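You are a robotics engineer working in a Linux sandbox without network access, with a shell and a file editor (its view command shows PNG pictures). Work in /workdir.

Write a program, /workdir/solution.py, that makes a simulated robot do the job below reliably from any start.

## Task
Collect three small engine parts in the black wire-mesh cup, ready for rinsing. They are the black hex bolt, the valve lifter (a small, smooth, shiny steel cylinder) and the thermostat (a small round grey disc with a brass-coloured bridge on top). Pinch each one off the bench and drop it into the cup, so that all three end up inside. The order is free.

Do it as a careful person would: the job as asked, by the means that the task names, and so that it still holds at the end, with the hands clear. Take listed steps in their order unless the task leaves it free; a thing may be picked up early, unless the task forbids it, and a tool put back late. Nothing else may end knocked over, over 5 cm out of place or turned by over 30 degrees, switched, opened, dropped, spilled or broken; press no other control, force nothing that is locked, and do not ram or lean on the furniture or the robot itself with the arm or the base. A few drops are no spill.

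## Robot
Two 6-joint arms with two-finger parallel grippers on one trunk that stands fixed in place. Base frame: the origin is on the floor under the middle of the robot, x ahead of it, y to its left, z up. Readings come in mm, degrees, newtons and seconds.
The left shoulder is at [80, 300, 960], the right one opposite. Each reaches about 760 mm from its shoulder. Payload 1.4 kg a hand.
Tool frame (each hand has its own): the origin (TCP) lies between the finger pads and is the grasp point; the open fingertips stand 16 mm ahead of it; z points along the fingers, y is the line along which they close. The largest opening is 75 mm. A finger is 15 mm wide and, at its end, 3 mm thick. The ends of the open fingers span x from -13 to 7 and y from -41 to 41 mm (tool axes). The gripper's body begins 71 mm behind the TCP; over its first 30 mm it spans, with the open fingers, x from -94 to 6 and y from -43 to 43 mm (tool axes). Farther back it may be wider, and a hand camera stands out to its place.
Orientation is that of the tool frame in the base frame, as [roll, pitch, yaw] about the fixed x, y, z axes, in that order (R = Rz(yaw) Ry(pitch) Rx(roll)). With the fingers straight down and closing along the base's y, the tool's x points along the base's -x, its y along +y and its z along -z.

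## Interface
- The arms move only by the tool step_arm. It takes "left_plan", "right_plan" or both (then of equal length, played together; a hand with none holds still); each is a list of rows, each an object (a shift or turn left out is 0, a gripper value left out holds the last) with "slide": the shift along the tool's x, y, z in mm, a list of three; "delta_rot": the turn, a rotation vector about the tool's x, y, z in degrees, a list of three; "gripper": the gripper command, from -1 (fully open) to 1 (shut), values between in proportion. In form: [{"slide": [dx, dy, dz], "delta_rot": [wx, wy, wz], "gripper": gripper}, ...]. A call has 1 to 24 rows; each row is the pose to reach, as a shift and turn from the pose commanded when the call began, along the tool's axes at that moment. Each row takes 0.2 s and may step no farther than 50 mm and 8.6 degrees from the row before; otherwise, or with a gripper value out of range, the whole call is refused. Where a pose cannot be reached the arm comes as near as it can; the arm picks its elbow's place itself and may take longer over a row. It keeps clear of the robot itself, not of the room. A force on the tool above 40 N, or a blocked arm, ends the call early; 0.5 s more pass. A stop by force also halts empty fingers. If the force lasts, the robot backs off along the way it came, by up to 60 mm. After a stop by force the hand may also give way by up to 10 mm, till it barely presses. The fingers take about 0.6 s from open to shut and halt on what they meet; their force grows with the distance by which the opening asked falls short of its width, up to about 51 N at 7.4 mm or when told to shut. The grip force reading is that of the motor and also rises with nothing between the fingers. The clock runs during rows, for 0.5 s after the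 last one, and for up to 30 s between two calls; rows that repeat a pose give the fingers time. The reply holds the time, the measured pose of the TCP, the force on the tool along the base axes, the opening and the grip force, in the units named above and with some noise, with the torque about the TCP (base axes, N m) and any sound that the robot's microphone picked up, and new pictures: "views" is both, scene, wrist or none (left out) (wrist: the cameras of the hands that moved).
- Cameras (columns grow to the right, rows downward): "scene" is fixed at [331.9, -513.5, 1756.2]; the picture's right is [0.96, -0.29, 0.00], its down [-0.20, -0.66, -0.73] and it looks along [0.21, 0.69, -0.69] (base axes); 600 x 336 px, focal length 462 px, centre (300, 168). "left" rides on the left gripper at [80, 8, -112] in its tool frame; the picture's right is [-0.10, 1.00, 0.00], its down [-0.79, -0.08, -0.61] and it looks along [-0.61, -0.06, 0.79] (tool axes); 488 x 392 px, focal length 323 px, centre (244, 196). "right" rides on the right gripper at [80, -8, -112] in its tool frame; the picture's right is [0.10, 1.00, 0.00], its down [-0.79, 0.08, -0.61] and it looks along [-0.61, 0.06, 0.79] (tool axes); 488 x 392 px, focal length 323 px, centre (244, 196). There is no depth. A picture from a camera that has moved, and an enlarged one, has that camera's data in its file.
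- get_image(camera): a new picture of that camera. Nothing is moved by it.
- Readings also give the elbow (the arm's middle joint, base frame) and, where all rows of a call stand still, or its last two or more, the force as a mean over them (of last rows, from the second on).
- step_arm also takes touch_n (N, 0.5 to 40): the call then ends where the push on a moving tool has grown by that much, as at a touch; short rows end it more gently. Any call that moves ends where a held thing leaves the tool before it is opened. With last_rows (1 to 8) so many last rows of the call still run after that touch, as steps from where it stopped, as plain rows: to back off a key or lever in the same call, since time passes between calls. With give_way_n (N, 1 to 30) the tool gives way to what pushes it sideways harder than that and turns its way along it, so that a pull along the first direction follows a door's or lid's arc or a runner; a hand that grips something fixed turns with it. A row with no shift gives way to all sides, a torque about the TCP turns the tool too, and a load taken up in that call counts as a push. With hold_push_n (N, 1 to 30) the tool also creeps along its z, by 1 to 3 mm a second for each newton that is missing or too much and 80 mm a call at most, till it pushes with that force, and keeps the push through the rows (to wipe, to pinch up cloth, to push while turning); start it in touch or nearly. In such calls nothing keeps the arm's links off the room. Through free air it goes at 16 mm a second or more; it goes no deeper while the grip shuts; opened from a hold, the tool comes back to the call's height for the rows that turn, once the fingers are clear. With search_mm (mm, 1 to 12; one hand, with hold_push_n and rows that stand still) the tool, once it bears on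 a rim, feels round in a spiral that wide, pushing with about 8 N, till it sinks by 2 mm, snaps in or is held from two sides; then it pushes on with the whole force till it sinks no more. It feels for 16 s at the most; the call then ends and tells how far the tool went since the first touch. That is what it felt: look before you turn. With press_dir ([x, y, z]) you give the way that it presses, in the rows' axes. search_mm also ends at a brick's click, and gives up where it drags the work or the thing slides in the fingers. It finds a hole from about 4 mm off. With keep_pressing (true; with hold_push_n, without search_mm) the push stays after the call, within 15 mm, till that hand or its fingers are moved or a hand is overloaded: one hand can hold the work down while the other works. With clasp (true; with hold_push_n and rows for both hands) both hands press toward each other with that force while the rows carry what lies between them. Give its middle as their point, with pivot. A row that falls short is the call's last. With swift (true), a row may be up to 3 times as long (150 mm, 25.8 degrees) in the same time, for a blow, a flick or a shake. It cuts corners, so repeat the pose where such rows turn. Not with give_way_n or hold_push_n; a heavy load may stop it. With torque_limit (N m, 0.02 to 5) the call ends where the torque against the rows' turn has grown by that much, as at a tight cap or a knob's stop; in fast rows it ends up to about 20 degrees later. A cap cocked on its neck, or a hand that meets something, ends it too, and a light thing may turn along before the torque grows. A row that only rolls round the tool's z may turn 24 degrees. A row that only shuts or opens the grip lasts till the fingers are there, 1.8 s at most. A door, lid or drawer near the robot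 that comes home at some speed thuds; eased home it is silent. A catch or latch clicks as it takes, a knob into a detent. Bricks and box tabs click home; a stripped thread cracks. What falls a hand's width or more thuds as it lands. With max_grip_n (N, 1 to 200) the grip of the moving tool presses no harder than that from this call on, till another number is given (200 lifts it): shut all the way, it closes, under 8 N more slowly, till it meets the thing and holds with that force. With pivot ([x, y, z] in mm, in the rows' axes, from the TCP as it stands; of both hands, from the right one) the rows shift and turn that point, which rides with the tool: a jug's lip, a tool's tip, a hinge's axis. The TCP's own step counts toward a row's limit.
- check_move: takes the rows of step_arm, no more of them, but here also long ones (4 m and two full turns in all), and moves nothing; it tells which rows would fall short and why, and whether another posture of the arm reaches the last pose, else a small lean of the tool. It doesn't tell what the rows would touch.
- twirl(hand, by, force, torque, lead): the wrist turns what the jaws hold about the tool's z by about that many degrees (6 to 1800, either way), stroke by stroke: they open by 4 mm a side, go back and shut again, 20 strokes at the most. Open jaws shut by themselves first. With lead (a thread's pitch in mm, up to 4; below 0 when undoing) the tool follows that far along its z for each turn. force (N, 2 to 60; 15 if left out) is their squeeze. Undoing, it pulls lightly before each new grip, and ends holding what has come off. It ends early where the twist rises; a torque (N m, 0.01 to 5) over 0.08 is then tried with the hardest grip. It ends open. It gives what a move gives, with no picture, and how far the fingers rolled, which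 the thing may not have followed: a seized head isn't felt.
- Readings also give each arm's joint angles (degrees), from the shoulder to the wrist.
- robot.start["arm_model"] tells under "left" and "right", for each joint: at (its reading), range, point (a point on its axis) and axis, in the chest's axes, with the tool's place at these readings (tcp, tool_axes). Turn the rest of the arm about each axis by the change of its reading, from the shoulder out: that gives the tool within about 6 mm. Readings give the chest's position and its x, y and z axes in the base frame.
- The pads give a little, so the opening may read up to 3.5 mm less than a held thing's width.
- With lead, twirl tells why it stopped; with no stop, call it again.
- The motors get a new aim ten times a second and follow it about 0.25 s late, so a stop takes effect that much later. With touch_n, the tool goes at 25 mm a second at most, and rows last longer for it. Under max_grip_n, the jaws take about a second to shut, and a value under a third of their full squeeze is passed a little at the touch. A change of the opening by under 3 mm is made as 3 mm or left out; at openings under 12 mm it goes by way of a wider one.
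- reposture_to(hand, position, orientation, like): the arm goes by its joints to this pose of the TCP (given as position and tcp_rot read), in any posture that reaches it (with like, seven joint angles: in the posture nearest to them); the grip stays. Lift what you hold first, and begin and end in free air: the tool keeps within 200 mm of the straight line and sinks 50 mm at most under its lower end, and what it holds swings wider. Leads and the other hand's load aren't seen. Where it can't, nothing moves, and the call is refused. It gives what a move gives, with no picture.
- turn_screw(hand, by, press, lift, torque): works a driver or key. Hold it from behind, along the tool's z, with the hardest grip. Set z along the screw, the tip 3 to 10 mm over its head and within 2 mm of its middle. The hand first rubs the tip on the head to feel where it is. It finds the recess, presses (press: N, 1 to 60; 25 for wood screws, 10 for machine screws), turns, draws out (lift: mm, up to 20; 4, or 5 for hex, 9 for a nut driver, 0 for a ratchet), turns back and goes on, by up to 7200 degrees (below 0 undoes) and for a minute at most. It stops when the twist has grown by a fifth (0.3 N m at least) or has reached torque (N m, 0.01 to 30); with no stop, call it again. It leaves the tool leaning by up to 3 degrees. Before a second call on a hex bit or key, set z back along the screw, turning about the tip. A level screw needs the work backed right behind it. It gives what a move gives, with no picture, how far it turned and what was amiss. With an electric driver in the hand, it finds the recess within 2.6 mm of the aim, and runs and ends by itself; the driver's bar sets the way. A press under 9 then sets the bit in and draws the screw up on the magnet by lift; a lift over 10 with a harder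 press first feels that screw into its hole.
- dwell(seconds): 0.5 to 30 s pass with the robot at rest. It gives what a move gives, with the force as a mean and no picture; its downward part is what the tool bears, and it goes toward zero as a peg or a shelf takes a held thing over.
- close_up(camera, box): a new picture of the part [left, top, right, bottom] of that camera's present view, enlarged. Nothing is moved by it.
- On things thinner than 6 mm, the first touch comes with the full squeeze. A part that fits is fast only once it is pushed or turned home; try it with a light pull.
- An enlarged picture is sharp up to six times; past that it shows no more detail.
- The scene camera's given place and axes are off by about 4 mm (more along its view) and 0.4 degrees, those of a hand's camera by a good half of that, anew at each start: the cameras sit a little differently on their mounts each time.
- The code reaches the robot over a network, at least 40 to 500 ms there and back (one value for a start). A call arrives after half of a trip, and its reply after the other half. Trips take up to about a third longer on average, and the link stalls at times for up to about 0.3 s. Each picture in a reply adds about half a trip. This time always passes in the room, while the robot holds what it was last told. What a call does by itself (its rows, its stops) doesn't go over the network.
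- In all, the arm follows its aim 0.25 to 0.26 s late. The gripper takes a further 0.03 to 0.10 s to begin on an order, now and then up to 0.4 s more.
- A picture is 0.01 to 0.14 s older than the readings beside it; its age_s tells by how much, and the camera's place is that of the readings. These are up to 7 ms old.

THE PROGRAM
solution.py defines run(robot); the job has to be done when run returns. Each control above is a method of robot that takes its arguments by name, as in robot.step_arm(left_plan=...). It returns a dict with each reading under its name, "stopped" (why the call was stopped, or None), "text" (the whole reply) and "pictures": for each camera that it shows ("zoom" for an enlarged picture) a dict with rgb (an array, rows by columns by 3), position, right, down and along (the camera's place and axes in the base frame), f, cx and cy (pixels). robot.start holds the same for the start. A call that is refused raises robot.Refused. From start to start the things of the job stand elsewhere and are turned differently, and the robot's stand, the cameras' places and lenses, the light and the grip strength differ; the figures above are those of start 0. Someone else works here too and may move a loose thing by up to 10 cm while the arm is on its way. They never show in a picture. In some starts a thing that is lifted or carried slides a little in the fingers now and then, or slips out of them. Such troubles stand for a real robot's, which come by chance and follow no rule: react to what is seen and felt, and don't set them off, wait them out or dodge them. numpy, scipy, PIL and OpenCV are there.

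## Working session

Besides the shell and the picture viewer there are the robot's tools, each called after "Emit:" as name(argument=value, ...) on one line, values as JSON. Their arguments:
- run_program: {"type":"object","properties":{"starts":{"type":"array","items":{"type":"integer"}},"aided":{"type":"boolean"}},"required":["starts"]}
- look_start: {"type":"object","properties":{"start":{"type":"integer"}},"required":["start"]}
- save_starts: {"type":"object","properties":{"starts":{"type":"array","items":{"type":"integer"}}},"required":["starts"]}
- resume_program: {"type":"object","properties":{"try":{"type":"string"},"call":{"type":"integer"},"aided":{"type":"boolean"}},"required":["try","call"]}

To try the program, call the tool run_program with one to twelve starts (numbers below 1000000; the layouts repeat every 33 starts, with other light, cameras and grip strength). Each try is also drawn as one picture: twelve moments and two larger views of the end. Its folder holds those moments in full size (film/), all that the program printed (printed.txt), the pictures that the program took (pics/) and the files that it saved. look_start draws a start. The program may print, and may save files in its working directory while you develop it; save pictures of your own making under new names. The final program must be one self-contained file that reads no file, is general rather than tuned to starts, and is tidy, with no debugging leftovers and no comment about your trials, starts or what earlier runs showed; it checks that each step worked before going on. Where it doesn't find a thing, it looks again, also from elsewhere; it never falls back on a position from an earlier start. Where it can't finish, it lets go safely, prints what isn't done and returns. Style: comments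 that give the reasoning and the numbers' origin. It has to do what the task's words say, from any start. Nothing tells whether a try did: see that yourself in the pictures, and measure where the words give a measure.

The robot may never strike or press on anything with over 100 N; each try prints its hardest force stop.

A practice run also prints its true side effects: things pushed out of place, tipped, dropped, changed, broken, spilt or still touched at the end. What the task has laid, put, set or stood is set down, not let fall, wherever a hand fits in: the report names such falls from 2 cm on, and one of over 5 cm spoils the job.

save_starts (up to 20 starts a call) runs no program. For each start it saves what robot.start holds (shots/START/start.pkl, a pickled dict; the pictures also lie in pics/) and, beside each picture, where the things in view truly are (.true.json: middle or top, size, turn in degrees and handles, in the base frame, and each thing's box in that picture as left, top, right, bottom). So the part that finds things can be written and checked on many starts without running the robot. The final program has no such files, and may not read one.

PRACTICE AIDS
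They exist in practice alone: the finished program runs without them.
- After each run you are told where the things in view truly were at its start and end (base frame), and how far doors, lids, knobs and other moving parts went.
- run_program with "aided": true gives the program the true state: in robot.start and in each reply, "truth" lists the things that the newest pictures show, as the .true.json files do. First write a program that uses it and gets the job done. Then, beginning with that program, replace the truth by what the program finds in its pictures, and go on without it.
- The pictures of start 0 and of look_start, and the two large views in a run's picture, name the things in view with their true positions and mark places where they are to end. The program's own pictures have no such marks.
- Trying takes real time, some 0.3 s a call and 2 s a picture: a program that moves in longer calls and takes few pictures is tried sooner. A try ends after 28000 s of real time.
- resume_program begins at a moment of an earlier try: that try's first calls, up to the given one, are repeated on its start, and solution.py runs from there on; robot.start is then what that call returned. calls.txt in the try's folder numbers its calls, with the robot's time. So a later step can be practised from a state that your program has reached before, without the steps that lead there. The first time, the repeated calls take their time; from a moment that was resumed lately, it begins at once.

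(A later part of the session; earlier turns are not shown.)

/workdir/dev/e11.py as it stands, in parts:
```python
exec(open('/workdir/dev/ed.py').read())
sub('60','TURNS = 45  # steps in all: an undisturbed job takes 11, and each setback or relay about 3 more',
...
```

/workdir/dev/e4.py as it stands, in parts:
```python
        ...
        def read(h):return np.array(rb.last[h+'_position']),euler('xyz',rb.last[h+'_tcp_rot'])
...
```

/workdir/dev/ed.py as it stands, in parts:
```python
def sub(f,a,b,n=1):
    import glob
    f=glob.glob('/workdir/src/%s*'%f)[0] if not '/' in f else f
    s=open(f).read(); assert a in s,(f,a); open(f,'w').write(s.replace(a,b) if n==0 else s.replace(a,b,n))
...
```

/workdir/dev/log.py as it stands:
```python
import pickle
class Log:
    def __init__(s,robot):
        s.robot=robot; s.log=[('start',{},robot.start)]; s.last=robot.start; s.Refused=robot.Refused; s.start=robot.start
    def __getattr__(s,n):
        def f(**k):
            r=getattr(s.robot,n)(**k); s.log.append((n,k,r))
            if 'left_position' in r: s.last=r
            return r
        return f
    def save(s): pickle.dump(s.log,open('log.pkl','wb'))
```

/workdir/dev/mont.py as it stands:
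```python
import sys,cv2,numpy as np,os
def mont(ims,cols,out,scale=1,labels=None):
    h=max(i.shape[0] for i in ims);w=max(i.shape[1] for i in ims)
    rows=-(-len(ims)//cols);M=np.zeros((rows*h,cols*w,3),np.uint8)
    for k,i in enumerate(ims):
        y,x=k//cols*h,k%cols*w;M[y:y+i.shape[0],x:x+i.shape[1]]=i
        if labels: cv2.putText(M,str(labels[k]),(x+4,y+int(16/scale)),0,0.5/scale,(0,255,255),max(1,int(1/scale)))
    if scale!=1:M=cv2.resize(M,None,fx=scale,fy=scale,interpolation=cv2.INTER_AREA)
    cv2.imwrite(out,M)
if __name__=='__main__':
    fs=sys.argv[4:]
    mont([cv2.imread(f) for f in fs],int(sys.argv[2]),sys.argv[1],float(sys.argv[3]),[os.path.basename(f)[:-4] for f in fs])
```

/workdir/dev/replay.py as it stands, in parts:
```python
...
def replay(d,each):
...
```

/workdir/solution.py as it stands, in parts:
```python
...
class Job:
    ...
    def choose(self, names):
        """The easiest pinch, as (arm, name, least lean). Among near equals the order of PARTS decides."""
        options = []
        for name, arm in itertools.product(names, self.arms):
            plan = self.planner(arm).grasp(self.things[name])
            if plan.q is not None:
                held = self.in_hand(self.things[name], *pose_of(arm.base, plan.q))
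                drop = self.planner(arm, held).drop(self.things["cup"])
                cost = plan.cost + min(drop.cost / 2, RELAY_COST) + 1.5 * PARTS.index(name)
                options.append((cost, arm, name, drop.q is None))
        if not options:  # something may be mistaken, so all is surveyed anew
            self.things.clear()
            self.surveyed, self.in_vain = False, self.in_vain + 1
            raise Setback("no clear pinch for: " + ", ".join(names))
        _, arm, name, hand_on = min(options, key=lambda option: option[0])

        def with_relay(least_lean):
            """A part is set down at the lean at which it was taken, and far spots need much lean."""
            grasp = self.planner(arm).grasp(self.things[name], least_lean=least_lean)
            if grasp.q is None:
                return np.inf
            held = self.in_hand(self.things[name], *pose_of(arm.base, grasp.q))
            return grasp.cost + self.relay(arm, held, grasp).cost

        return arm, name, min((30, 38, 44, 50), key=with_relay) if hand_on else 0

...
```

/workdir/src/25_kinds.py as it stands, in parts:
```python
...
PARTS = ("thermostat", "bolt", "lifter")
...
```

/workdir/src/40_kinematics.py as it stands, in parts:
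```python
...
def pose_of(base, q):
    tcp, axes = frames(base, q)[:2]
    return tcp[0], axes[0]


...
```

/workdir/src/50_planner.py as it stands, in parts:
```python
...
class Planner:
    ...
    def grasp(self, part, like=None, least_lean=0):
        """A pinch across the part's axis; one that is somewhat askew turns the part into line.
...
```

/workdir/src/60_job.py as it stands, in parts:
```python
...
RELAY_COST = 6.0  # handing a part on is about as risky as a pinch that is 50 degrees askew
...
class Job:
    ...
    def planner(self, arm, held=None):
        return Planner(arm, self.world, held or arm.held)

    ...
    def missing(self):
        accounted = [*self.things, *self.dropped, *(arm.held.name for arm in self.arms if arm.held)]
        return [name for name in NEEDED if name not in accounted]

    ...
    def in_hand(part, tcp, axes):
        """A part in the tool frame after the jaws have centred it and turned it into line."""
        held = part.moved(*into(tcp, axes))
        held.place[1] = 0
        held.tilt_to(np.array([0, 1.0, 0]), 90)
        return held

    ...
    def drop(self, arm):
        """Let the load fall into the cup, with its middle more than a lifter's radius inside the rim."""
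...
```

Emit:
run_program(starts=[60018,60019,60020,60021,60022,60023])

```text
start 60018: the program ran to its end; ended at 209 s after 114 calls; force stops 0; side effects: none; picture: runs/024_start60018/film.png
truly, at the start (base frame, mm): hex bolt middle [540.0, -38.0, 919.0], turned 104.0 degrees; pen pot middle [650.0, 121.0, 959.0], turned 110.0 degrees; gummed valve lifter middle [525.0, 83.0, 934.0], turned -67.0 degrees; thermostat middle [531.0, -265.0, 920.0], turned -66.0 degrees; timing gear middle [550.0, 243.0, 922.0], turned -94.0 degrees; ball bearing middle [554.0, 451.0, 918.0], turned -93.0 degrees; rocker arm middle [633.0, -399.0, 920.0], turned -1.0 degrees; water pump middle [666.0, -155.0, 956.0], turned -91.0 degrees; twin-cam head middle [744.0, 448.0, 1005.0], turned -94.0 degrees
truly, at the end (base frame, mm): hex bolt middle [658.0, 136.0, 945.0], turned 175.0 degrees; pen pot middle [659.0, 128.0, 959.0], turned 109.0 degrees; gummed valve lifter middle [666.0, 143.0, 924.0], turned 65.0 degrees; thermostat middle [654.0, 109.0, 931.0], turned -31.0 degrees
Done: the three parts were dropped into the cup, and none lies around it.

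start 60019: the program ran to its end; ended at 206 s after 120 calls; force stops 0; side effects: none; picture: runs/024_start60019/film.png
truly, at the start (base frame, mm): hex bolt middle [498.0, 114.0, 910.0], turned -125.0 degrees; pen pot middle [812.0, 233.0, 950.0], turned -89.0 degrees; gummed valve lifter middle [510.0, 247.0, 925.0], turned -4.0 degrees; thermostat middle [589.0, 105.0, 911.0], turned 86.0 degrees; timing gear middle [524.0, 389.0, 913.0], turned -88.0 degrees; ball bearing middle [506.0, 596.0, 909.0], turned -87.0 degrees; twin-cam head middle [696.0, 613.0, 996.0], turned -88.0 degrees
truly, at the end (base frame, mm): hex bolt middle [824.0, 224.0, 942.0], turned 179.0 degrees; pen pot middle [824.0, 231.0, 950.0], turned -89.0 degrees; gummed valve lifter middle [830.0, 248.0, 947.0], turned 79.0 degrees; thermostat middle [822.0, 240.0, 915.0], turned 95.0 degrees; ball bearing middle [506.0, 596.0, 909.0], turned -87.0 degrees
Done: the three parts were dropped into the cup, and none lies around it.

start 60020: the program ran to its end; ended at 238 s after 121 calls; force stops 0; side effects: none; picture: runs/024_start60020/film.png
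truly, at the start (base frame, mm): hex bolt middle [511.0, -64.0, 918.0], turned 72.0 degrees; pen pot middle [710.0, 85.0, 957.0], turned -177.0 degrees; gummed valve lifter middle [546.0, 52.0, 932.0], turned 18.0 degrees; thermostat middle [526.0, -231.0, 919.0], turned -43.0 degrees; timing gear middle [515.0, 221.0, 920.0], turned -87.0 degrees; rocker arm middle [688.0, -403.0, 919.0], turned 7.0 degrees; water pump middle [690.0, -158.0, 955.0], turned -84.0 degrees; twin-cam head middle [682.0, 449.0, 1003.0], turned -86.0 degrees
truly, at the end (base frame, mm): hex bolt middle [720.0, 102.0, 952.0], turned 19.0 degrees; pen pot middle [723.0, 93.0, 957.0], turned 178.0 degrees; gummed valve lifter middle [722.0, 77.0, 923.0], turned -94.0 degrees; thermostat middle [727.0, 111.0, 929.0], turned -8.0 degrees
Done: the three parts were dropped into the cup, and none lies around it.

start 60021: the program ran to its end; ended at 168 s after 114 calls; force stops 0; side effects: none; picture: runs/024_start60021/film.png
truly, at the start (base frame, mm): hex bolt middle [483.0, -265.0, 904.0], turned 109.0 degrees; pen pot middle [785.0, -101.0, 943.0], turned -40.0 degrees; gummed valve lifter middle [586.0, -144.0, 918.0], turned 38.0 degrees; thermostat middle [566.0, -342.0, 904.0], turned 96.0 degrees; ball bearing middle [600.0, 261.0, 902.0], turned -98.0 degrees; oil filter middle [622.0, 474.0, 944.0], turned -94.0 degrees; timing gear middle [575.0, 55.0, 906.0], turned -100.0 degrees; twin-cam head middle [790.0, 239.0, 989.0], turned -100.0 degrees
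truly, at the end (base frame, mm): hex bolt middle [804.0, -113.0, 919.0], turned -156.0 degrees; pen pot middle [802.0, -102.0, 943.0], turned -42.0 degrees; gummed valve lifter middle [779.0, -99.0, 933.0], turned 159.0 degrees; thermostat middle [804.0, -84.0, 915.0], turned 170.0 degrees
Done: the three parts were dropped into the cup, and none lies around it.

start 60022: the program ran to its end; ended at 201 s after 114 calls; force stops 0; side effects: none; picture: runs/024_start60022/film.png
truly, at the start (base frame, mm): hex bolt middle [486.0, 146.0, 919.0], turned 41.0 degrees; pen pot middle [763.0, 169.0, 958.0], turned 35.0 degrees; gummed valve lifter middle [569.0, 201.0, 933.0], turned -148.0 degrees; thermostat middle [571.0, -4.0, 919.0], turned 144.0 degrees; timing gear middle [510.0, 343.0, 921.0], turned -88.0 degrees; ball bearing middle [490.0, 549.0, 917.0], turned -86.0 degrees; rocker arm middle [723.0, -329.0, 919.0], turned 6.0 degrees; water pump middle [728.0, -83.0, 955.0], turned -85.0 degrees
truly, at the end (base frame, mm): hex bolt middle [775.0, 147.0, 946.0], turned -161.0 degrees; pen pot middle [770.0, 168.0, 958.0], turned 34.0 degrees; gummed valve lifter middle [780.0, 165.0, 944.0], turned -90.0 degrees; thermostat middle [760.0, 173.0, 927.0], turned -162.0 degrees; oil filter middle [466.0, 761.0, 959.0], turned -81.0 degrees; ball bearing middle [490.0, 549.0, 917.0], turned -86.0 degrees
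Done: the three parts were dropped into the cup, and none lies around it.

start 60023: the program ran to its end; ended at 194 s after 116 calls; force stops 0; side effects: none; picture: runs/024_start60023/film.png
truly, at the start (base frame, mm): hex bolt middle [520.0, 47.0, 901.0], turned 166.0 degrees; pen pot middle [811.0, 148.0, 940.0], turned 22.0 degrees; gummed valve lifter middle [505.0, 192.0, 915.0], turned 87.0 degrees; thermostat middle [521.0, -73.0, 902.0], turned -79.0 degrees; timing gear middle [521.0, 321.0, 903.0], turned -89.0 degrees; rocker arm middle [722.0, -374.0, 902.0], turned 5.0 degrees; twin-cam head middle [695.0, 544.0, 986.0], turned -88.0 degrees; water pump middle [732.0, -129.0, 938.0], turned -86.0 degrees
truly, at the end (base frame, mm): hex bolt middle [824.0, 141.0, 904.0], turned -151.0 degrees; pen pot middle [824.0, 143.0, 940.0], turned 20.0 degrees; gummed valve lifter middle [815.0, 129.0, 918.0], turned 64.0 degrees; thermostat middle [829.0, 160.0, 922.0], turned 13.0 degrees; oil filter middle [485.0, 741.0, 941.0], turned -82.0 degrees; ball bearing middle [505.0, 528.0, 900.0], turned -87.0 degrees
Done: the three parts were dropped into the cup, and none lies around it.
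```

Emit:
run_program(starts=[60024,60025,60026,60027,60028])

```text
start 60024: the program ran to its end; ended at 229 s after 148 calls; force stops 0; side effects: none; picture: runs/025_start60024/film.png
truly, at the start (base frame, mm): hex bolt middle [668.0, -60.0, 911.0], turned 67.0 degrees; pen pot middle [785.0, -51.0, 950.0], turned 115.0 degrees; gummed valve lifter middle [552.0, 91.0, 925.0], turned -82.0 degrees; thermostat middle [537.0, -140.0, 912.0], turned -163.0 degrees; ball bearing middle [562.0, 393.0, 910.0], turned -95.0 degrees; timing gear middle [547.0, 186.0, 913.0], turned -97.0 degrees; oil filter middle [573.0, 607.0, 951.0], turned -91.0 degrees; twin-cam head middle [752.0, 381.0, 996.0], turned -97.0 degrees; rocker arm middle [718.0, -467.0, 912.0], turned -4.0 degrees
truly, at the end (base frame, mm): hex bolt middle [791.0, -42.0, 944.0], turned 40.0 degrees; pen pot middle [796.0, -46.0, 950.0], turned 111.0 degrees; gummed valve lifter middle [783.0, -54.0, 915.0], turned 34.0 degrees; thermostat middle [815.0, -42.0, 922.0], turned 165.0 degrees
Done: the three parts were dropped into the cup, and none lies around it.

start 60025: the program ran to its end; ended at 189 s after 116 calls; force stops 0; side effects: none; picture: runs/025_start60025/film.png
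truly, at the start (base frame, mm): hex bolt middle [525.0, 98.0, 916.0], turned 157.0 degrees; pen pot middle [736.0, 88.0, 955.0], turned 45.0 degrees; gummed valve lifter middle [632.0, 214.0, 930.0], turned 140.0 degrees; thermostat middle [515.0, -113.0, 917.0], turned -132.0 degrees; ball bearing middle [567.0, 449.0, 915.0], turned -96.0 degrees; twin-cam head middle [757.0, 435.0, 1001.0], turned -97.0 degrees; rocker arm middle [689.0, -410.0, 917.0], turned -4.0 degrees
truly, at the end (base frame, mm): hex bolt middle [753.0, 76.0, 919.0], turned -151.0 degrees; pen pot middle [752.0, 78.0, 955.0], turned 41.0 degrees; gummed valve lifter middle [751.0, 96.0, 930.0], turned 72.0 degrees; thermostat middle [760.0, 63.0, 926.0], turned -129.0 degrees
Done: the three parts were dropped into the cup, and none lies around it.

start 60026: the program ran to its end; ended at 238 s after 149 calls; force stops 0; side effects: none; picture: runs/025_start60026/film.png
truly, at the start (base frame, mm): hex bolt middle [595.0, 91.0, 900.0], turned -98.0 degrees; pen pot middle [811.0, 176.0, 939.0], turned 71.0 degrees; gummed valve lifter middle [648.0, 151.0, 914.0], turned 110.0 degrees; thermostat middle [601.0, -157.0, 901.0], turned 164.0 degrees; timing gear middle [567.0, 307.0, 902.0], turned -87.0 degrees; ball bearing middle [546.0, 514.0, 899.0], turned -86.0 degrees; rocker arm middle [773.0, -273.0, 901.0], turned 6.0 degrees; twin-cam head middle [735.0, 534.0, 985.0], turned -87.0 degrees
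truly, at the end (base frame, mm): hex bolt middle [793.0, 196.0, 952.0], turned 31.0 degrees; pen pot middle [780.0, 183.0, 939.0], turned 67.0 degrees; gummed valve lifter middle [755.0, 181.0, 918.0], turned -147.0 degrees; thermostat middle [787.0, 181.0, 909.0], turned -124.0 degrees
Done: the three parts were dropped into the cup, and none lies around it.

start 60027: the program ran to its end; ended at 185 s after 124 calls; force stops 0; side effects: none; picture: runs/025_start60027/film.png
truly, at the start (base frame, mm): hex bolt middle [531.0, 124.0, 901.0], turned -103.0 degrees; pen pot middle [787.0, 211.0, 940.0], turned -115.0 degrees; gummed valve lifter middle [636.0, 163.0, 915.0], turned -22.0 degrees; thermostat middle [525.0, -40.0, 901.0], turned 1.0 degrees; timing gear middle [527.0, 341.0, 903.0], turned -90.0 degrees; twin-cam head middle [706.0, 559.0, 986.0], turned -90.0 degrees; water pump middle [722.0, -1.0, 937.0], turned -87.0 degrees
truly, at the end (base frame, mm): hex bolt middle [803.0, 218.0, 923.0], turned -52.0 degrees; pen pot middle [792.0, 210.0, 940.0], turned -115.0 degrees; gummed valve lifter middle [767.0, 218.0, 919.0], turned 143.0 degrees; thermostat middle [802.0, 195.0, 912.0], turned 13.0 degrees
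Done: the three parts were dropped into the cup, and none lies around it.

start 60028: the program ran to its end; ended at 172 s after 115 calls; force stops 0; side effects: none; picture: runs/025_start60028/film.png
truly, at the start (base frame, mm): hex bolt middle [594.0, -35.0, 915.0], turned -39.0 degrees; pen pot middle [556.0, 115.0, 954.0], turned 43.0 degrees; gummed valve lifter middle [521.0, 194.0, 929.0], turned 80.0 degrees; thermostat middle [581.0, -190.0, 915.0], turned 18.0 degrees; timing gear middle [571.0, 274.0, 917.0], turned -89.0 degrees; rocker arm middle [715.0, -357.0, 915.0], turned 4.0 degrees; water pump middle [726.0, -112.0, 951.0], turned -86.0 degrees
truly, at the end (base frame, mm): hex bolt middle [556.0, 106.0, 940.0], turned -9.0 degrees; pen pot middle [556.0, 111.0, 954.0], turned 41.0 degrees; gummed valve lifter middle [552.0, 88.0, 953.0], turned 41.0 degrees; thermostat middle [555.0, 121.0, 920.0], turned -158.0 degrees
Done: the three parts were dropped into the cup, and none lies around it.
```

View /workdir/runs/025_start60026/film.png

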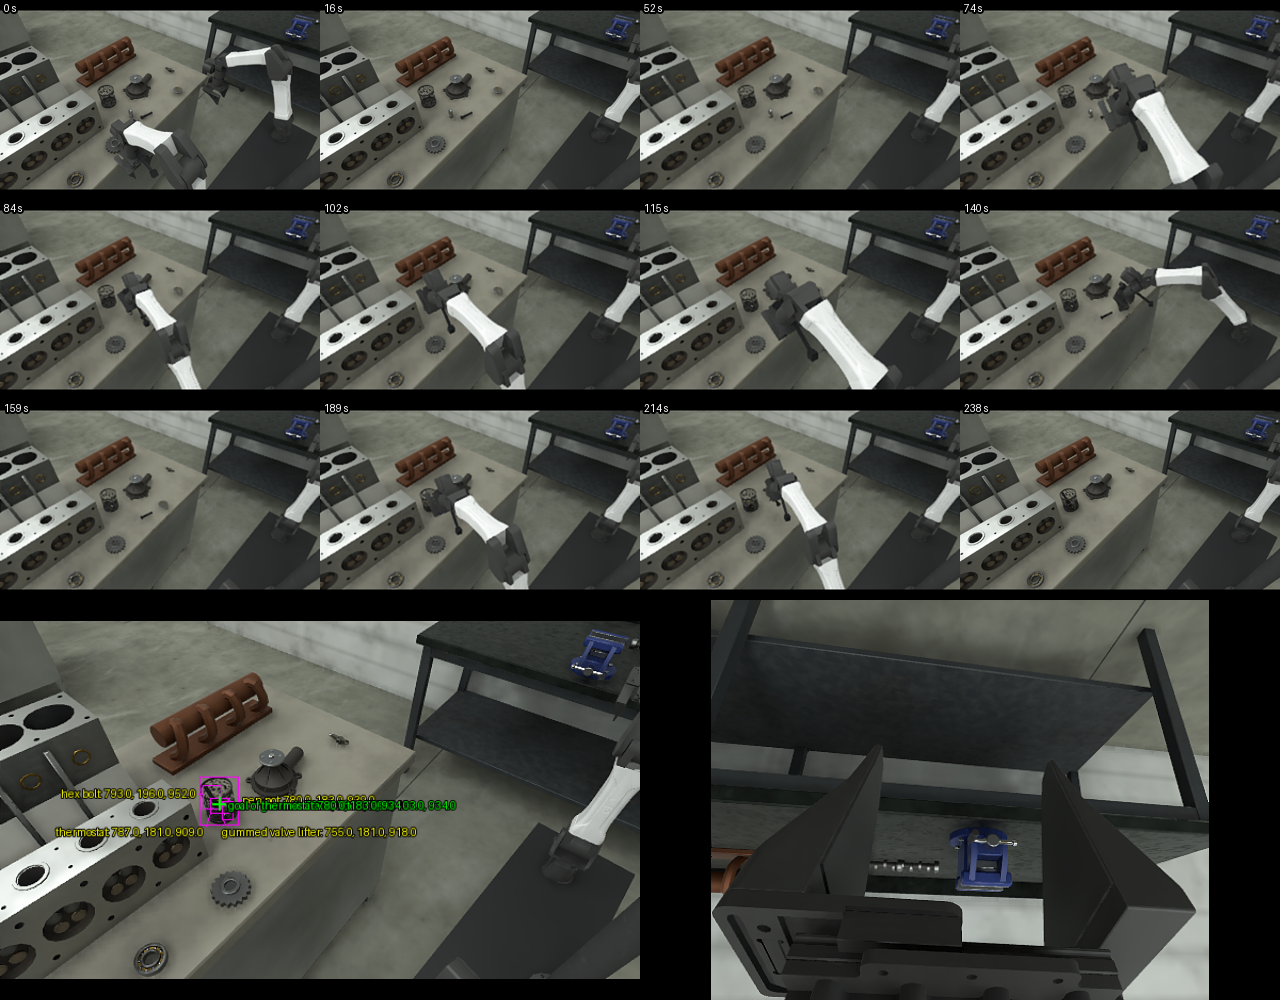

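```bash
cd /workdir && ls runs/025_start60026/pics | grep -v json | grep -v zoom | tr '\n' ' '; ls dev; ls shots | tr '\n' ' '
```

```text
000_left.png 000_right.png 000_scene.png 011_scene.png 023_left.png 029_left.png 037_right.png 044_right.png 055_left.png 058_left.png 064_left.png 068_left.png 071_left.png 079_left.png 082_left.png 093_right.png 095_right.png 106_right.png 109_right.png 120_left.png 123_left.png 128_left.png 132_left.png 134_left.png 139_left.png 142_left.png 145_left.png 152_left.png 155_left.png 156_left.png 162_left.png 165_scene.png a.png
b.png
base.py
build.sh
cup1.pkl
cup2.pkl
drops.py
e1.py
e10.py
e11.py
e2.py
e3.py
e4.py
e5.py
e6.py
e7.py
e8.py
e9.py
ed.py
err.pkl
ev.py
fault.py
fault2.py
fitlib.py
fr.py
hook.py
kin0.py
lash.pkl
lib.py
lif.pkl
log.py
lying.pkl
lying_c.pkl
lying_true.pkl
mont.py
ov.py
ov0.png
ov12.png
ov18.png
ov6.png
piles.py
replay.py
search_g.pkl
search_h.pkl
search_s.pkl
src_v1
t1.py
t10.py
t11.py
t12.py
t13.py
t14.py
t15.py
t16.py
t17.py
t18.py
t19.py
t2.py
t20.py
t21.out
t21.py
t22.py
t23.py
t24.py
t25.py
t26.py
t27.py
t28.py
t29.py
t3.py
t30.py
t31.py
t32.py
t33.py
t34.out
t34.py
t35.py
t36.py
t37.py
t38.py
t39.py
t4.py
t40.py
t5.py
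t6.py
t7.py
t8.py
t9.py
top.py
views.pkl
0 1 10 11 12 13 14 15 16 17 18 19 2 20 21 22 23 24 25 26 27 28 29 3 30 31 32 33 34 4 5 50 6 7 8 9 
```

```bash
cd /workdir && grep -l "choose" dev/*.py; cat dev/t34.py; cat dev/build.sh; cat dev/ed.py
```

```text
exec(open('/workdir/dev/replay.py').read())
# matches of things of which little shows
lk=World.look
CUR={}
def look(w,cam,tiles=1):
    view=cam.view(tiles)
    for t in w.things.values():
        o=t.outline(view.eye)[0];sh=view.sees(o).sum()/max(len(o),1)
        if 0.15<sh<0.37 and sum(s.camera is cam for s in w.sightings)>=3:
            m=follow(view,t,20+.015*np.linalg.norm(t.place-view.eye),False)
            ex=w.proven(t) and np.linalg.norm(m.place-t.place)<10
            thr=t.kind.sure+.5*(1-sh)**2-.1*ex
            print(CUR['d'][5:],t.name,'shown %.2f score %.2f thr %.2f'%(sh,m.score,thr),'ACC' if m.score>thr else '   ','move',(m.place-t.place).round(),'range %.0f'%np.linalg.norm(t.place-view.eye),flush=True)
    return lk(w,cam,tiles)
World.look=look
for d in sys.argv[1:]:
    CUR['d']=d
    replay(d,lambda *a:None)
cd /workdir
if [ "$1" = final ]; then cat src/*.py > solution.py; else cat src/*.py dev/log.py dev/hook.py > solution.py; fi
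python3 -c "import solution"
def sub(f,a,b,n=1):
    import glob
    f=glob.glob('/workdir/src/%s*'%f)[0] if not '/' in f else f
    s=open(f).read(); assert a in s,(f,a); open(f,'w').write(s.replace(a,b) if n==0 else s.replace(a,b,n))
def between(f,a,b,new):
    import glob
    f=glob.glob('/workdir/src/%s*'%f)[0];s=open(f).read();i=s.index(a);j=s.index(b,i+1) if b else len(s);open(f,'w').write(s[:i]+new+s[j:])
```

```bash
cd /workdir && cat dev/replay.py; grep -l "grasp(" dev/*.py; cat src/55_world.py; python3 -c "
import json;print(json.dumps(json.load(open('shots/3/pics/000_scene.true.json')))[:1500])"
```

```text
"""Replays the looks of a logged run through the present World code."""
exec(open('/workdir/dev/lib.py').read())
class Fake:
    def __init__(s,L): s.L=L;s.start=L[0][2];s.i=0
    def get_image(s,**k): s.j=s.i;return s.L[s.i][2]
    def close_up(s,**k): s.j+=1;return s.L[s.j][2]
def replay(d,each):
    L=pickle.load(open(d+'/log.pkl','rb'));rb=Fake(L);job=Job(rb);w=job.world;n=0;T={}
    cams={c.name:c for c in w.cameras}
    for i,(name,k,r) in enumerate(L):
        rb.i=i
        for o in r.get('truth',[]):
            if o['name'] in NAME:T[NAME[o['name']]]=np.array(o['centre'])
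        for arm in job.arms:
            if arm.name+'_plan' in k or k.get('hand')==arm.name:
                arm.note(r)
                g=k.get(arm.name+'_plan',[{}])[0].get('gripper')
                if g==1 and arm.width>1.5:
                    p=min((t for t in job.things.values() if t.name in PARTS),key=lambda t:np.linalg.norm(t.place-arm.pose()[0]))
                    del job.things[p.name];arm.held=job.in_hand(p,*arm.pose())
                elif g is not None and arm.held:
                    if arm.pose()[0][2]>w.level+70: job.dropped.add(arm.held.name);w.unpin('cup')
                    else:
                        p=arm.held.moved(*arm.pose()[::-1]);job.last_known[p.name]=p
                    arm.held=None
        if name=='get_image':
            j=i+1
            while j<len(L) and L[j][0]=='close_up':j+=1
            tiles=max(1,int((j-i-1)**.5));cam=cams[k['camera']];n+=1
            if n<=5 or job.missing(): job.scan(cam,tiles)
            else: w.look(cam,tiles)
            job.surveyed=n>=5
            each(job,cam,n,i,T)
dev/fault.py
dev/t17.py
# --------------------------------------------------------------------- world

USUAL_BENCH = 900.0  # a workbench's usual height: a first guess, which the pictures overrule
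# Where a camera saw a thing; `eye` and `match` are in that camera's frame.
Sighting = namedtuple("Sighting", "camera read thing eye match")


class World:
    """Where the things are, how high the bench is and how the cameras err, fitted to all sightings."""

    def __init__(self, cameras):
        self.cameras, self.things, self.sightings = cameras, {}, []
        self.refuted = []  # finds that a later look did not bear out
        self.level, self.bench = USUAL_BENCH, None

    def note(self, camera, view, thing, match):
        rotation, shift = into(*camera.pose())
        self.sightings.append(Sighting(camera, camera.read, thing, rotation @ view.eye + shift,
                                       match.moved(rotation, shift)))

    def landmarks(self):
        """Every thing at every place where it has been seen."""
        return list(dict.fromkeys(s.thing for s in self.sightings))

    def inland(self, points):
        """How far points lie within the known bench. Between things that stand on it there is bench."""
        return -(points[..., :2] @ self.bench[:, :2].T + self.bench[:, 2]).max(-1)

    def proven(self, thing):
        """Whether a thing has been seen from two places, about where it is now."""
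        return len({id(s.read) for s in self.sightings
                    if s.thing.rest is thing.rest and np.linalg.norm(s.thing.place - thing.place) < 30}) > 1

    def unpin(self, name):
        """A thing may have shifted a little. Its sightings so far stay behind, with its old place."""
        self.things[name] = self.things[name].moved(np.eye(3), np.zeros(3))
        return self.things[name]

    def adjust(self, camera, view):
        """Refit everything, and carry the camera's newest view along. Gives each sighting's misfit in sigmas.

        An arm's errors explain its hand's place to about 2.5 mm. Only sightings from
        other postures are given that slack, so the fit is tight where the hand
        is now. Bearings are good to 0.25 degrees, ranges by size to 1.2 %.
        """
        marks, seen = self.landmarks(), self.sightings
        which = [marks.index(s.thing) for s in seen]
        owner = np.array([self.cameras.index(s.camera) for s in seen])
        reads = [np.array([s.read for s in seen if s.camera is c]) for c in self.cameras]
        places = np.array([s.match.place for s in seen])
        lines = places - [s.eye for s in seen]
        ranges, lines = np.linalg.norm(lines, axis=1, keepdims=True), unit(lines)
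        fresh = np.array([s.read is camera.read for s in seen])
        across = np.hypot(np.where(fresh, 0.3, 2.5)[:, None], 0.004 * ranges)
        doubts = np.concatenate([c.doubt for c in self.cameras])
        heights = np.array([mark.rest.height for mark in marks])
        cuts = np.cumsum([len(c.doubt) for c in self.cameras] + [1])

        def misfit(x):
            *errors, level, where = np.split(x, cuts)
            off = where.reshape(-1, 3)[which]
            for k in np.unique(owner):
                origins, axes = self.cameras[k].frames(reads[k] + errors[k])
                off[owner == k] = np.einsum("ni,nij->nj", off[owner == k] - origins, axes) - places[owner == k]
            along = lines * (off * lines).sum(1, keepdims=True)
            return np.r_[((off - along) / across + along / np.hypot(across, 0.012 * ranges)).ravel(),
                         (where[2::3] - level - heights) / 2.5, x[:len(doubts)] / doubts, (level - USUAL_BENCH) / 30]

        guess = np.concatenate([*(c.error for c in self.cameras), [self.level], *(m.place for m in marks)])
        fit = least_squares(misfit, guess, loss="soft_l1", f_scale=2, x_scale="jac", ftol=1e-4, max_nfev=25)
        *errors, (self.level,), where = np.split(fit.x, cuts)
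        view.move(*into(*camera.pose()))
        for c, error in zip(self.cameras, errors):
            c.error = error
        for mark, place in zip(marks, where.reshape(-1, 3)):
            mark.place = place
        view.move(*camera.pose()[::-1])
        for s in itertools.compress(seen, fresh):
            s.thing.axes = camera.pose()[1] @ s.match.axes
            s.thing.tilt_to(UP, s.thing.rest.tilt)
        feet = [points[points[:, 2] < points[:, 2].min() + 8, :2] for points in map(Thing.points, marks)]
        self.bench = ConvexHull(np.vstack(feet)).equations
        return np.linalg.norm(fit.fun[:3 * len(seen)].reshape(-1, 3), axis=1)

    def hidden(self, thing, eye):
        """Whether a thing would be inside or behind one of the others."""
        blocks = [block for other in self.things.values() if other.name != thing.name for block in other.blocks()]
        return distance_to(blocks, np.linspace(thing.place, eye, 200)).min() < 0

    def look(self, camera, tiles=1):
        """Take a view and measure the known things in it. Gives the view and the names of those seen."""
        view, seen = camera.view(tiles), []
        # A hand's camera may point 8 degrees off until it has seen a few things.
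        raw = isinstance(camera, Arm) and sum(s.camera is camera for s in self.sightings) < 3
        for thing in self.things.values():
            distance = np.linalg.norm(thing.place - view.eye)
            # Right at the fingers a small share will do: the cup's rim alone then spans half the picture.
            least = 0.6 if raw else 0.2 if distance < 140 else 0.37
            if view.shows(thing) < least:
                continue
            match = follow(view, thing, 20 + (0.12 if raw else 0.015) * distance, swung=raw)
            # Half an outline is more easily matched by chance. Just where a thing is known to be, less proof will do.
            shown, expected = view.shows(match), self.proven(thing) and np.linalg.norm(match.place - thing.place) < 10
            if shown >= least and match.score > thing.kind.sure + 0.5 * (1 - shown) ** 2 - 0.1 * expected:
                self.note(camera, view, thing, match)
                seen.append(thing.name)
        if seen:
            # A thing that still disagrees with its earlier sightings has been nudged; that is no camera's error.
            misfits = self.adjust(camera, view)
            shifted = [k for k in range(-len(seen), 0) if misfits[k] > 2]
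            for k in shifted:
                self.sightings[k] = self.sightings[k]._replace(thing=self.unpin(seen[k]))
            if shifted:
                self.adjust(camera, view)
        return view, seen

    def seek(self, camera, view, name, near=None, radius=None, thorough=True, extra=0.0):
        """Search a view for a thing, near a place or wherever the arms can get to, and take it in.

        Only a `thorough` search tries its unusual rests. `extra` is the further support asked of an unlikely find.
        """
        def wanted(place, slack):
            if near is not None:
                return np.hypot(*(place - near)[:2]) < radius + slack
            # Ahead of the trunk, and within the given reach plus the 100 mm by which a thing may be moved.
            return place[0] > 200 - slack and any(np.hypot(*(place - b)[:2]) < 860 + slack for b in BASES.values())

        best, proof = None, KINDS[name].sure + extra
        for rank, rest in enumerate(KINDS[name].rests[:None if thorough else 1]):
            for rough in search(view, name, rest, self.level, wanted):
                match = refine(view, rough)
                # Support scatters by about 0.05. Doubts of that order count against a find that was
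                # refuted before, against a rare rest, and against a part that would have strayed far.
                refuted = sum(t.rest is rest and np.linalg.norm(t.place - rough.place) < 15 for t in self.refuted)
                strayed = np.hypot(*(rough.place - near)[:2]) / 100 - 1 if near is not None and name in PARTS else 0
                score = match.score - 0.08 * refuted - 0.03 * rank - 0.05 * strayed
                if score > proof and not self.hidden(match, view.eye):
                    best, proof = match, score
        if best:
            self.things[name] = best
            self.note(camera, view, best, best)
            self.adjust(camera, view)
        return best


{"time_s": 0.0, "things": [{"name": "hex bolt", "centre": [577.0, 25.0, 906.0], "size": [69.0, 22.0, 20.0], "yaw": -147.0, "tilt": 0, "foot_top_z": [896.0, 915.0], "box": [236, 197, 257, 223]}, {"name": "pen pot", "centre": [730.0, 227.0, 945.0], "size": [80.0, 80.0, 98.0], "yaw": -111.0, "tilt": 0, "foot_top_z": [896.0, 994.0], "box": [200, 267, 256, 336]}, {"name": "gummed valve lifter", "centre": [493.0, 194.0, 920.0], "size": [21.0, 21.0, 48.0], "yaw": -25.0, "tilt": 0, "foot_top_z": [896.0, 944.0], "box": [322, 223, 334, 247]}, {"name": "thermostat", "centre": [617.0, -73.0, 906.0], "size": [52.0, 52.0, 21.0], "yaw": 174.0, "tilt": 0, "foot_top_z": [896.0, 917.0], "box": [195, 178, 220, 197]}, {"name": "timing gear", "centre": [509.0, 343.0, 908.0], "size": [87.0, 87.0, 24.0], "yaw": -88.0, "tilt": 0, "foot_top_z": [896.0, 920.0], "box": [349, 275, 400, 323]}, {"name": "rocker arm", "centre": [749.0, -276.0, 906.0], "size": [75.0, 22.0, 21.0], "yaw": 6.0, "tilt": 0, "foot_top_z": [896.0, 917.0], "box": [100, 154, 132, 172]}]}
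```

```bash
cd /workdir && cat dev/lib.py | head -30; nproc; cat > dev/t41.py <<'E'
exec(open('/workdir/dev/replay.py').read())
class Stop(Exception):pass
def each(job,cam,n,i,T):
    if n<5 or job.missing(): return
    out=[]
    for name in PARTS:
        if name not in job.things: continue
        best=(np.inf,np.inf,False)
        for arm in job.arms:
            plan=job.planner(arm).grasp(job.things[name])
            if plan.q is not None:
                held=job.in_hand(job.things[name],*pose_of(arm.base,plan.q));drop=job.planner(arm,held).drop(job.things['cup'])
                best=min(best,(plan.cost+min(drop.cost/2,RELAY_COST)+1.5*PARTS.index(name),plan.cost,drop.q is None))
        out.append((best,name))
    print('L%02d'%(int(d.split('start')[1])%33),min(out)[1][:4],' '.join('%s %.1f(g%.1f%s)'%(nm[:4],b[0],b[1],' R' if b[2] else '') for b,nm in out),flush=True)
    raise Stop
for d in sys.argv[1:]:
    try: replay(d,each)
    except Stop: pass
E
python3 - <<'E' > /tmp/dirs
import glob,os
seen={}
for d in sorted(glob.glob('runs/0[012]*')):
    if os.path.exists(d+'/log.pkl') and d>='runs/009': seen[int(d.split('start')[1])%33]=d
print('\n'.join(seen[k] for k in sorted(seen)))
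E
wc -l /tmp/dirs; cat /tmp/dirs | OMP_NUM_THREADS=1 xargs -P 3 -n 2 python3 dev/t41.py 2>&1 | sort
```

```text
import sys,glob,pickle,time
sys.path.insert(0,'/workdir/dev')
from mont import mont
for f in sorted(glob.glob('/workdir/src/*.py')):exec(compile(open(f).read(),f,'exec'))
np.set_printoptions(precision=1,suppress=True,linewidth=190)
NAME={'hex bolt':'bolt','gummed valve lifter':'lifter','thermostat':'thermostat','pen pot':'cup','timing gear':'gear','water pump':'pump','twin-cam head':'head'}
def true_pose(o):
    k=NAME[o['name']];R=euler('z',o['yaw']);t=np.array(o['centre'][:2]+[o['foot_top_z'][0]])
    t=t+R@{'bolt':[0,0,7.5],'lifter':[0,0,24],'thermostat':[0,0,18.5],'cup':[0,0,49],'gear':[0,0,12],'pump':[-29,3,45],'head':[180,-10,95]}[k]
    if k=='bolt':R=R@euler('y',93.5)
    return k,R,t
def overlay(v,items,k=1):
    im=cv2.resize((255*(v.rgb[...,::-1]/255)**.65).astype(np.uint8),None,fx=k,fy=k,interpolation=cv2.INTER_CUBIC);U=[]
    for n,R,t in items:
        i,w=KINDS[n].shape.visible(R.T@(v.eye-t));U.append((v.project(KINDS[n].shape.samples[i,:3]@R.T+t)+.5)*k-.5)
        for u,o in zip(np.clip(U[-1],-9999,9999),w):cv2.circle(im,(round(u[0]),round(u[1])),1,(0,255,0) if o==1 else (0,160,255),-1)
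    return im,U
def crop(im,U,size=300,pad=15):
    m=(U.min(0)+U.max(0))/2;h=int((U.max(0)-U.min(0)).max()+2*pad)
    return cv2.resize(cv2.getRectSubPix(im,(h,h),m.tolist()),(size,size),interpolation=cv2.INTER_AREA)
def mosaic9(L):
    Z=[r['pictures']['zoom'] for n,k,r in L if n=='close_up'][:9]
    return View({**Z[0],'rgb':np.vstack([np.hstack([z['rgb'] for z in Z[j:j+3]]) for j in (0,3,6)])})
def true_thing(n,R,t):return Thing(n,KINDS[n].rests[0],t,R)
def load_views():
    for s,c,pic,cl,P in pickle.load(open('/workdir/dev/views.pkl','rb')):
        v=View(pic);v.clear=cl.astype(np.float32)
        yield s,c,v,{n:true_thing(n,R@euler('z',{'pump':10,'gear':3}.get(n,0)),t+(R@[1.9,2.1,0] if n=='pump' else 0)) for n,R,t in P}
import json,types
def layout(i):
2
33 /tmp/dirs
L00 ther ther 4.4(g1.6) bolt 7.7(g3.2) lift 5.7(g0.9)
L01 ther ther 4.0(g1.5) bolt 6.7(g1.6) lift 6.0(g1.8)
L02 lift ther 6.1(g1.7) bolt 9.8(g5.7) lift 6.1(g0.8)
L03 lift ther 6.7(g4.1) bolt 7.0(g2.5) lift 5.2(g0.8)
L04 lift ther 7.5(g1.6) bolt 7.6(g3.3) lift 5.2(g0.8)
L05 ther ther 4.2(g1.5) bolt 8.9(g4.4) lift 5.6(g1.3)
L06 ther ther 4.3(g1.5) bolt 6.9(g3.1) lift 7.1(g2.2)
L07 ther ther 4.2(g1.5) bolt 5.6(g1.9) lift 6.6(g2.2)
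L08 ther ther 4.4(g1.5) bolt 4.9(g1.3) lift 5.5(g0.8)
L09 lift ther 7.5(g1.5 R) bolt 6.6(g1.8) lift 5.2(g0.8)
L10 lift ther 7.8(g1.8) bolt 7.5(g2.3) lift 5.8(g0.9)
L11 ther ther 4.0(g1.5) bolt 9.8(g4.7) lift 5.6(g1.4)
L12 ther ther 4.2(g1.6) bolt 6.5(g2.5) lift 5.2(g0.8)
L13 bolt ther 5.9(g1.5) bolt 5.1(g1.1) lift 5.5(g1.0)
L14 ther ther 4.2(g1.5) bolt 6.2(g2.6) lift 6.4(g1.4)
L15 ther ther 4.1(g1.5) bolt 4.6(g1.4) lift 5.4(g1.3)
L16 ther ther 4.2(g1.5) bolt 6.5(g1.8) lift 5.2(g0.8)
L17 ther ther 4.0(g1.5) bolt 5.5(g1.5) lift 5.3(g0.8)
L18 bolt ther 7.6(g1.6 R) bolt 5.2(g1.2) lift 13.4(g9.3)
L19 bolt ther 7.5(g1.5 R) bolt 5.5(g1.3) lift 6.0(g1.0)
L20 ther ther 4.0(g1.5) bolt 5.8(g1.5) lift 5.0(g0.9)
L21 ther ther 5.2(g2.5) bolt 5.7(g1.7) lift 6.0(g1.3)
L22 ther ther 4.3(g1.5) bolt 4.3(g1.0) lift 5.8(g0.8)
L23 bolt ther 7.5(g1.5 R) bolt 5.8(g1.3) lift 6.3(g0.9)
L24 ther ther 4.2(g1.5) bolt 6.1(g2.1) lift 5.1(g1.0)
L25 ther ther 4.4(g1.5) bolt 6.5(g2.7) lift 6.3(g0.8)
L26 ther ther 4.3(g1.5) bolt 5.0(g1.5) lift 5.2(g0.8)
L27 ther ther 4.3(g1.5) bolt 5.7(g2.5) lift 6.3(g0.8)
L28 ther ther 4.4(g1.7) bolt 5.4(g1.9) lift 5.7(g0.8)
L29 ther ther 4.2(g1.5) bolt 4.2(g1.0) lift 5.9(g0.8)
L30 ther ther 4.7(g1.5) bolt 9.3(g3.8) lift 6.9(g1.5)
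L31 bolt ther 4.3(g1.7) bolt 4.2(g1.0) lift 6.0(g1.7)
L32 lift ther 7.5(g1.5 R) bolt 7.8(g3.5) lift 5.8(g1.1)
```

```bash
cd /workdir && cp solution.py dev/solution_29of29.py && python3 - <<'E'
exec(open('/workdir/dev/ed.py').read())
sub('60',"""+ 1.5 * PARTS.index(name)
""","""+ 1.5 * PARTS.index(name)
                if name == "lifter" and not self.dropped:  # this slug of steel would shove an empty cup farthest
                    cost += RELAY_COST / 2
""")
E
sh dev/build.sh final; diff solution.py dev/solution_29of29.py; awk 'length>120' solution.py | wc -l; python3 -c "
for s in (60029,60030,60031,60036,60037,60059): print(s,s%33)"
```

```text
1333,1334d1332
<                 if name == "lifter" and not self.dropped:  # this slug of steel would shove an empty cup farthest
<                     cost += RELAY_COST / 2
0
60029 2
60030 3
60031 4
60036 9
60037 10
60059 32
```

Emit:
run_program(starts=[60029,60030,60031,60036,60037,60059])

```text
start 60029: the program ran to its end; ended at 235 s after 131 calls; force stops 0; side effects: none; picture: runs/026_start60029/film.png
truly, at the start (base frame, mm): hex bolt middle [643.0, -71.0, 900.0], turned -49.0 degrees; pen pot middle [749.0, 4.0, 939.0], turned 157.0 degrees; gummed valve lifter middle [505.0, 21.0, 914.0], turned -141.0 degrees; thermostat middle [516.0, -300.0, 901.0], turned -129.0 degrees; timing gear middle [543.0, 188.0, 902.0], turned -98.0 degrees; ball bearing middle [561.0, 395.0, 899.0], turned -96.0 degrees; twin-cam head middle [751.0, 380.0, 985.0], turned -97.0 degrees; water pump middle [681.0, -291.0, 937.0], turned -95.0 degrees; rocker arm middle [632.0, -533.0, 901.0], turned -4.0 degrees
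truly, at the end (base frame, mm): hex bolt middle [758.0, 18.0, 937.0], turned 16.0 degrees; pen pot middle [760.0, 15.0, 939.0], turned 163.0 degrees; gummed valve lifter middle [768.0, 28.0, 925.0], turned -120.0 degrees; thermostat middle [759.0, 6.0, 906.0], turned -55.0 degrees
Done: the three parts were dropped into the cup, and none lies around it.

start 60030: the program ran to its end; ended at 175 s after 114 calls; force stops 0; side effects: none; picture: runs/026_start60030/film.png
truly, at the start (base frame, mm): hex bolt middle [577.0, 25.0, 905.0], turned -147.0 degrees; pen pot middle [730.0, 227.0, 944.0], turned -111.0 degrees; gummed valve lifter middle [493.0, 194.0, 919.0], turned -25.0 degrees; thermostat middle [617.0, -73.0, 905.0], turned 174.0 degrees; timing gear middle [509.0, 343.0, 907.0], turned -88.0 degrees; ball bearing middle [489.0, 549.0, 903.0], turned -86.0 degrees; rocker arm middle [749.0, -276.0, 905.0], turned 6.0 degrees
truly, at the end (base frame, mm): hex bolt middle [745.0, 219.0, 935.0], turned 148.0 degrees; pen pot middle [748.0, 223.0, 944.0], turned -114.0 degrees; gummed valve lifter middle [735.0, 214.0, 910.0], turned -145.0 degrees; thermostat middle [755.0, 226.0, 922.0], turned -49.0 degrees; oil filter middle [465.0, 762.0, 945.0], turned -81.0 degrees; ball bearing middle [489.0, 549.0, 903.0], turned -86.0 degrees
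Done: the three parts were dropped into the cup, and none lies around it.

start 60031: the program ran to its end; ended at 173 s after 118 calls; force stops 0; side effects: none; picture: runs/026_start60031/film.png
truly, at the start (base frame, mm): hex bolt middle [600.0, 35.0, 901.0], turned 87.0 degrees; pen pot middle [713.0, 114.0, 940.0], turned 102.0 degrees; gummed valve lifter middle [573.0, 221.0, 915.0], turned 55.0 degrees; thermostat middle [619.0, -152.0, 902.0], turned -85.0 degrees; timing gear middle [537.0, 328.0, 903.0], turned -88.0 degrees; ball bearing middle [516.0, 534.0, 900.0], turned -86.0 degrees; twin-cam head middle [706.0, 554.0, 986.0], turned -87.0 degrees; water pump middle [755.0, -89.0, 938.0], turned -85.0 degrees
truly, at the end (base frame, mm): hex bolt middle [724.0, 121.0, 936.0], turned 165.0 degrees; pen pot middle [722.0, 119.0, 940.0], turned 103.0 degrees; gummed valve lifter middle [725.0, 136.0, 925.0], turned 82.0 degrees; thermostat middle [723.0, 110.0, 907.0], turned -53.0 degrees; oil filter middle [491.0, 746.0, 941.0], turned -81.0 degrees; ball bearing middle [516.0, 534.0, 900.0], turned -86.0 degrees
Done: the three parts were dropped into the cup, and none lies around it.

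start 60036: the program ran to its end; ended at 229 s after 142 calls; force stops 0; side effects: none; picture: runs/026_start60036/film.png
truly, at the start (base frame, mm): hex bolt middle [639.0, 19.0, 917.0], turned 145.0 degrees; pen pot middle [718.0, 158.0, 957.0], turned -44.0 degrees; gummed valve lifter middle [544.0, 79.0, 932.0], turned 109.0 degrees; thermostat middle [621.0, -198.0, 918.0], turned 123.0 degrees; timing gear middle [565.0, 266.0, 920.0], turned -92.0 degrees; ball bearing middle [562.0, 474.0, 916.0], turned -91.0 degrees; rocker arm middle [759.0, -371.0, 918.0], turned 1.0 degrees; twin-cam head middle [752.0, 477.0, 1003.0], turned -92.0 degrees; water pump middle [786.0, -126.0, 954.0], turned -90.0 degrees
truly, at the end (base frame, mm): hex bolt middle [733.0, 151.0, 920.0], turned 162.0 degrees; pen pot middle [736.0, 153.0, 957.0], turned -37.0 degrees; gummed valve lifter middle [729.0, 137.0, 922.0], turned 68.0 degrees; thermostat middle [739.0, 163.0, 930.0], turned 169.0 degrees
Done: the three parts were dropped into the cup, and none lies around it.

start 60037: the program ran to its end; ended at 262 s after 144 calls; force stops 0; side effects: none; picture: runs/026_start60037/film.png
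truly, at the start (base frame, mm): hex bolt middle [635.0, 35.0, 914.0], turned -34.0 degrees; pen pot middle [758.0, 63.0, 953.0], turned 180.0 degrees; gummed valve lifter middle [554.0, 37.0, 928.0], turned 156.0 degrees; thermostat middle [651.0, -94.0, 915.0], turned -93.0 degrees; timing gear middle [574.0, 290.0, 916.0], turned -95.0 degrees; ball bearing middle [581.0, 497.0, 913.0], turned -93.0 degrees; twin-cam head middle [772.0, 491.0, 999.0], turned -95.0 degrees; water pump middle [772.0, -113.0, 951.0], turned -92.0 degrees
truly, at the end (base frame, mm): hex bolt middle [801.0, 60.0, 942.0], turned 96.0 degrees; pen pot middle [778.0, 69.0, 953.0], turned -177.0 degrees; gummed valve lifter middle [769.0, 71.0, 919.0], turned -131.0 degrees; thermostat middle [784.0, 76.0, 942.0], turned -12.0 degrees
Done: the three parts were dropped into the cup, and none lies around it.

start 60059: the program ran to its end; ended at 196 s after 130 calls; force stops 0; side effects: none; picture: runs/026_start60059/film.png
truly, at the start (base frame, mm): hex bolt middle [595.0, 91.0, 913.0], turned -98.0 degrees; pen pot middle [811.0, 176.0, 952.0], turned 71.0 degrees; gummed valve lifter middle [648.0, 151.0, 927.0], turned 110.0 degrees; thermostat middle [601.0, -157.0, 913.0], turned 164.0 degrees; timing gear middle [567.0, 307.0, 915.0], turned -87.0 degrees; ball bearing middle [546.0, 514.0, 912.0], turned -86.0 degrees; rocker arm middle [773.0, -273.0, 913.0], turned 6.0 degrees; twin-cam head middle [735.0, 534.0, 998.0], turned -87.0 degrees
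truly, at the end (base frame, mm): hex bolt middle [839.0, 192.0, 976.0], turned 78.0 degrees; pen pot middle [814.0, 175.0, 952.0], turned 72.0 degrees; gummed valve lifter middle [789.0, 172.0, 931.0], turned 56.0 degrees; thermostat middle [828.0, 173.0, 922.0], turned -156.0 degrees
Done: the three parts were dropped into the cup, and none lies around it.
```

```bash
cd /workdir && cat > dev/endview.py <<'E'
from PIL import Image
import json,numpy as np,glob,sys
d=sys.argv[1]+'/pics/';c=np.array([float(v) for v in sys.argv[2:5]])
F=sorted(glob.glob(d+'*.png'));Z=[f for f in F if 'zoom' in f][-9:]
def crop(im,j,flip):
    p=c-j['position']; z=p@j['along']; u=j['cx']+j['f']*(p@j['right'])/z; v=j['cy']+j['f']*(p@j['down'])/z; r=j['f']*85/z
    m=im.crop((int(u-r),int(v-r),int(u+r),int(v+r))).resize((480,480),Image.LANCZOS).point(lambda x:255*(x/255)**.6)
    return m.rotate(180) if flip else m
A=[np.array(Image.open(f).convert('RGB')) for f in Z]
out=[crop(Image.open(f).convert('RGB'),json.load(open(f[:-4]+'.json')),True) for f in [f for f in F if 'left' in f or 'right' in f][-2:]]
out.append(crop(Image.fromarray(np.vstack([np.hstack(A[k:k+3]) for k in (0,3,6)])),json.load(open(Z[0][:-4]+'.json')),False))
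o=Image.new('RGB',(480*len(out),480))
for i,m in enumerate(out): o.paste(m,(480*i,0))
o.save('/tmp/m2.png')
E
python3 dev/endview.py runs/026_start60059 814 175 965
```

```text
(no output)
```

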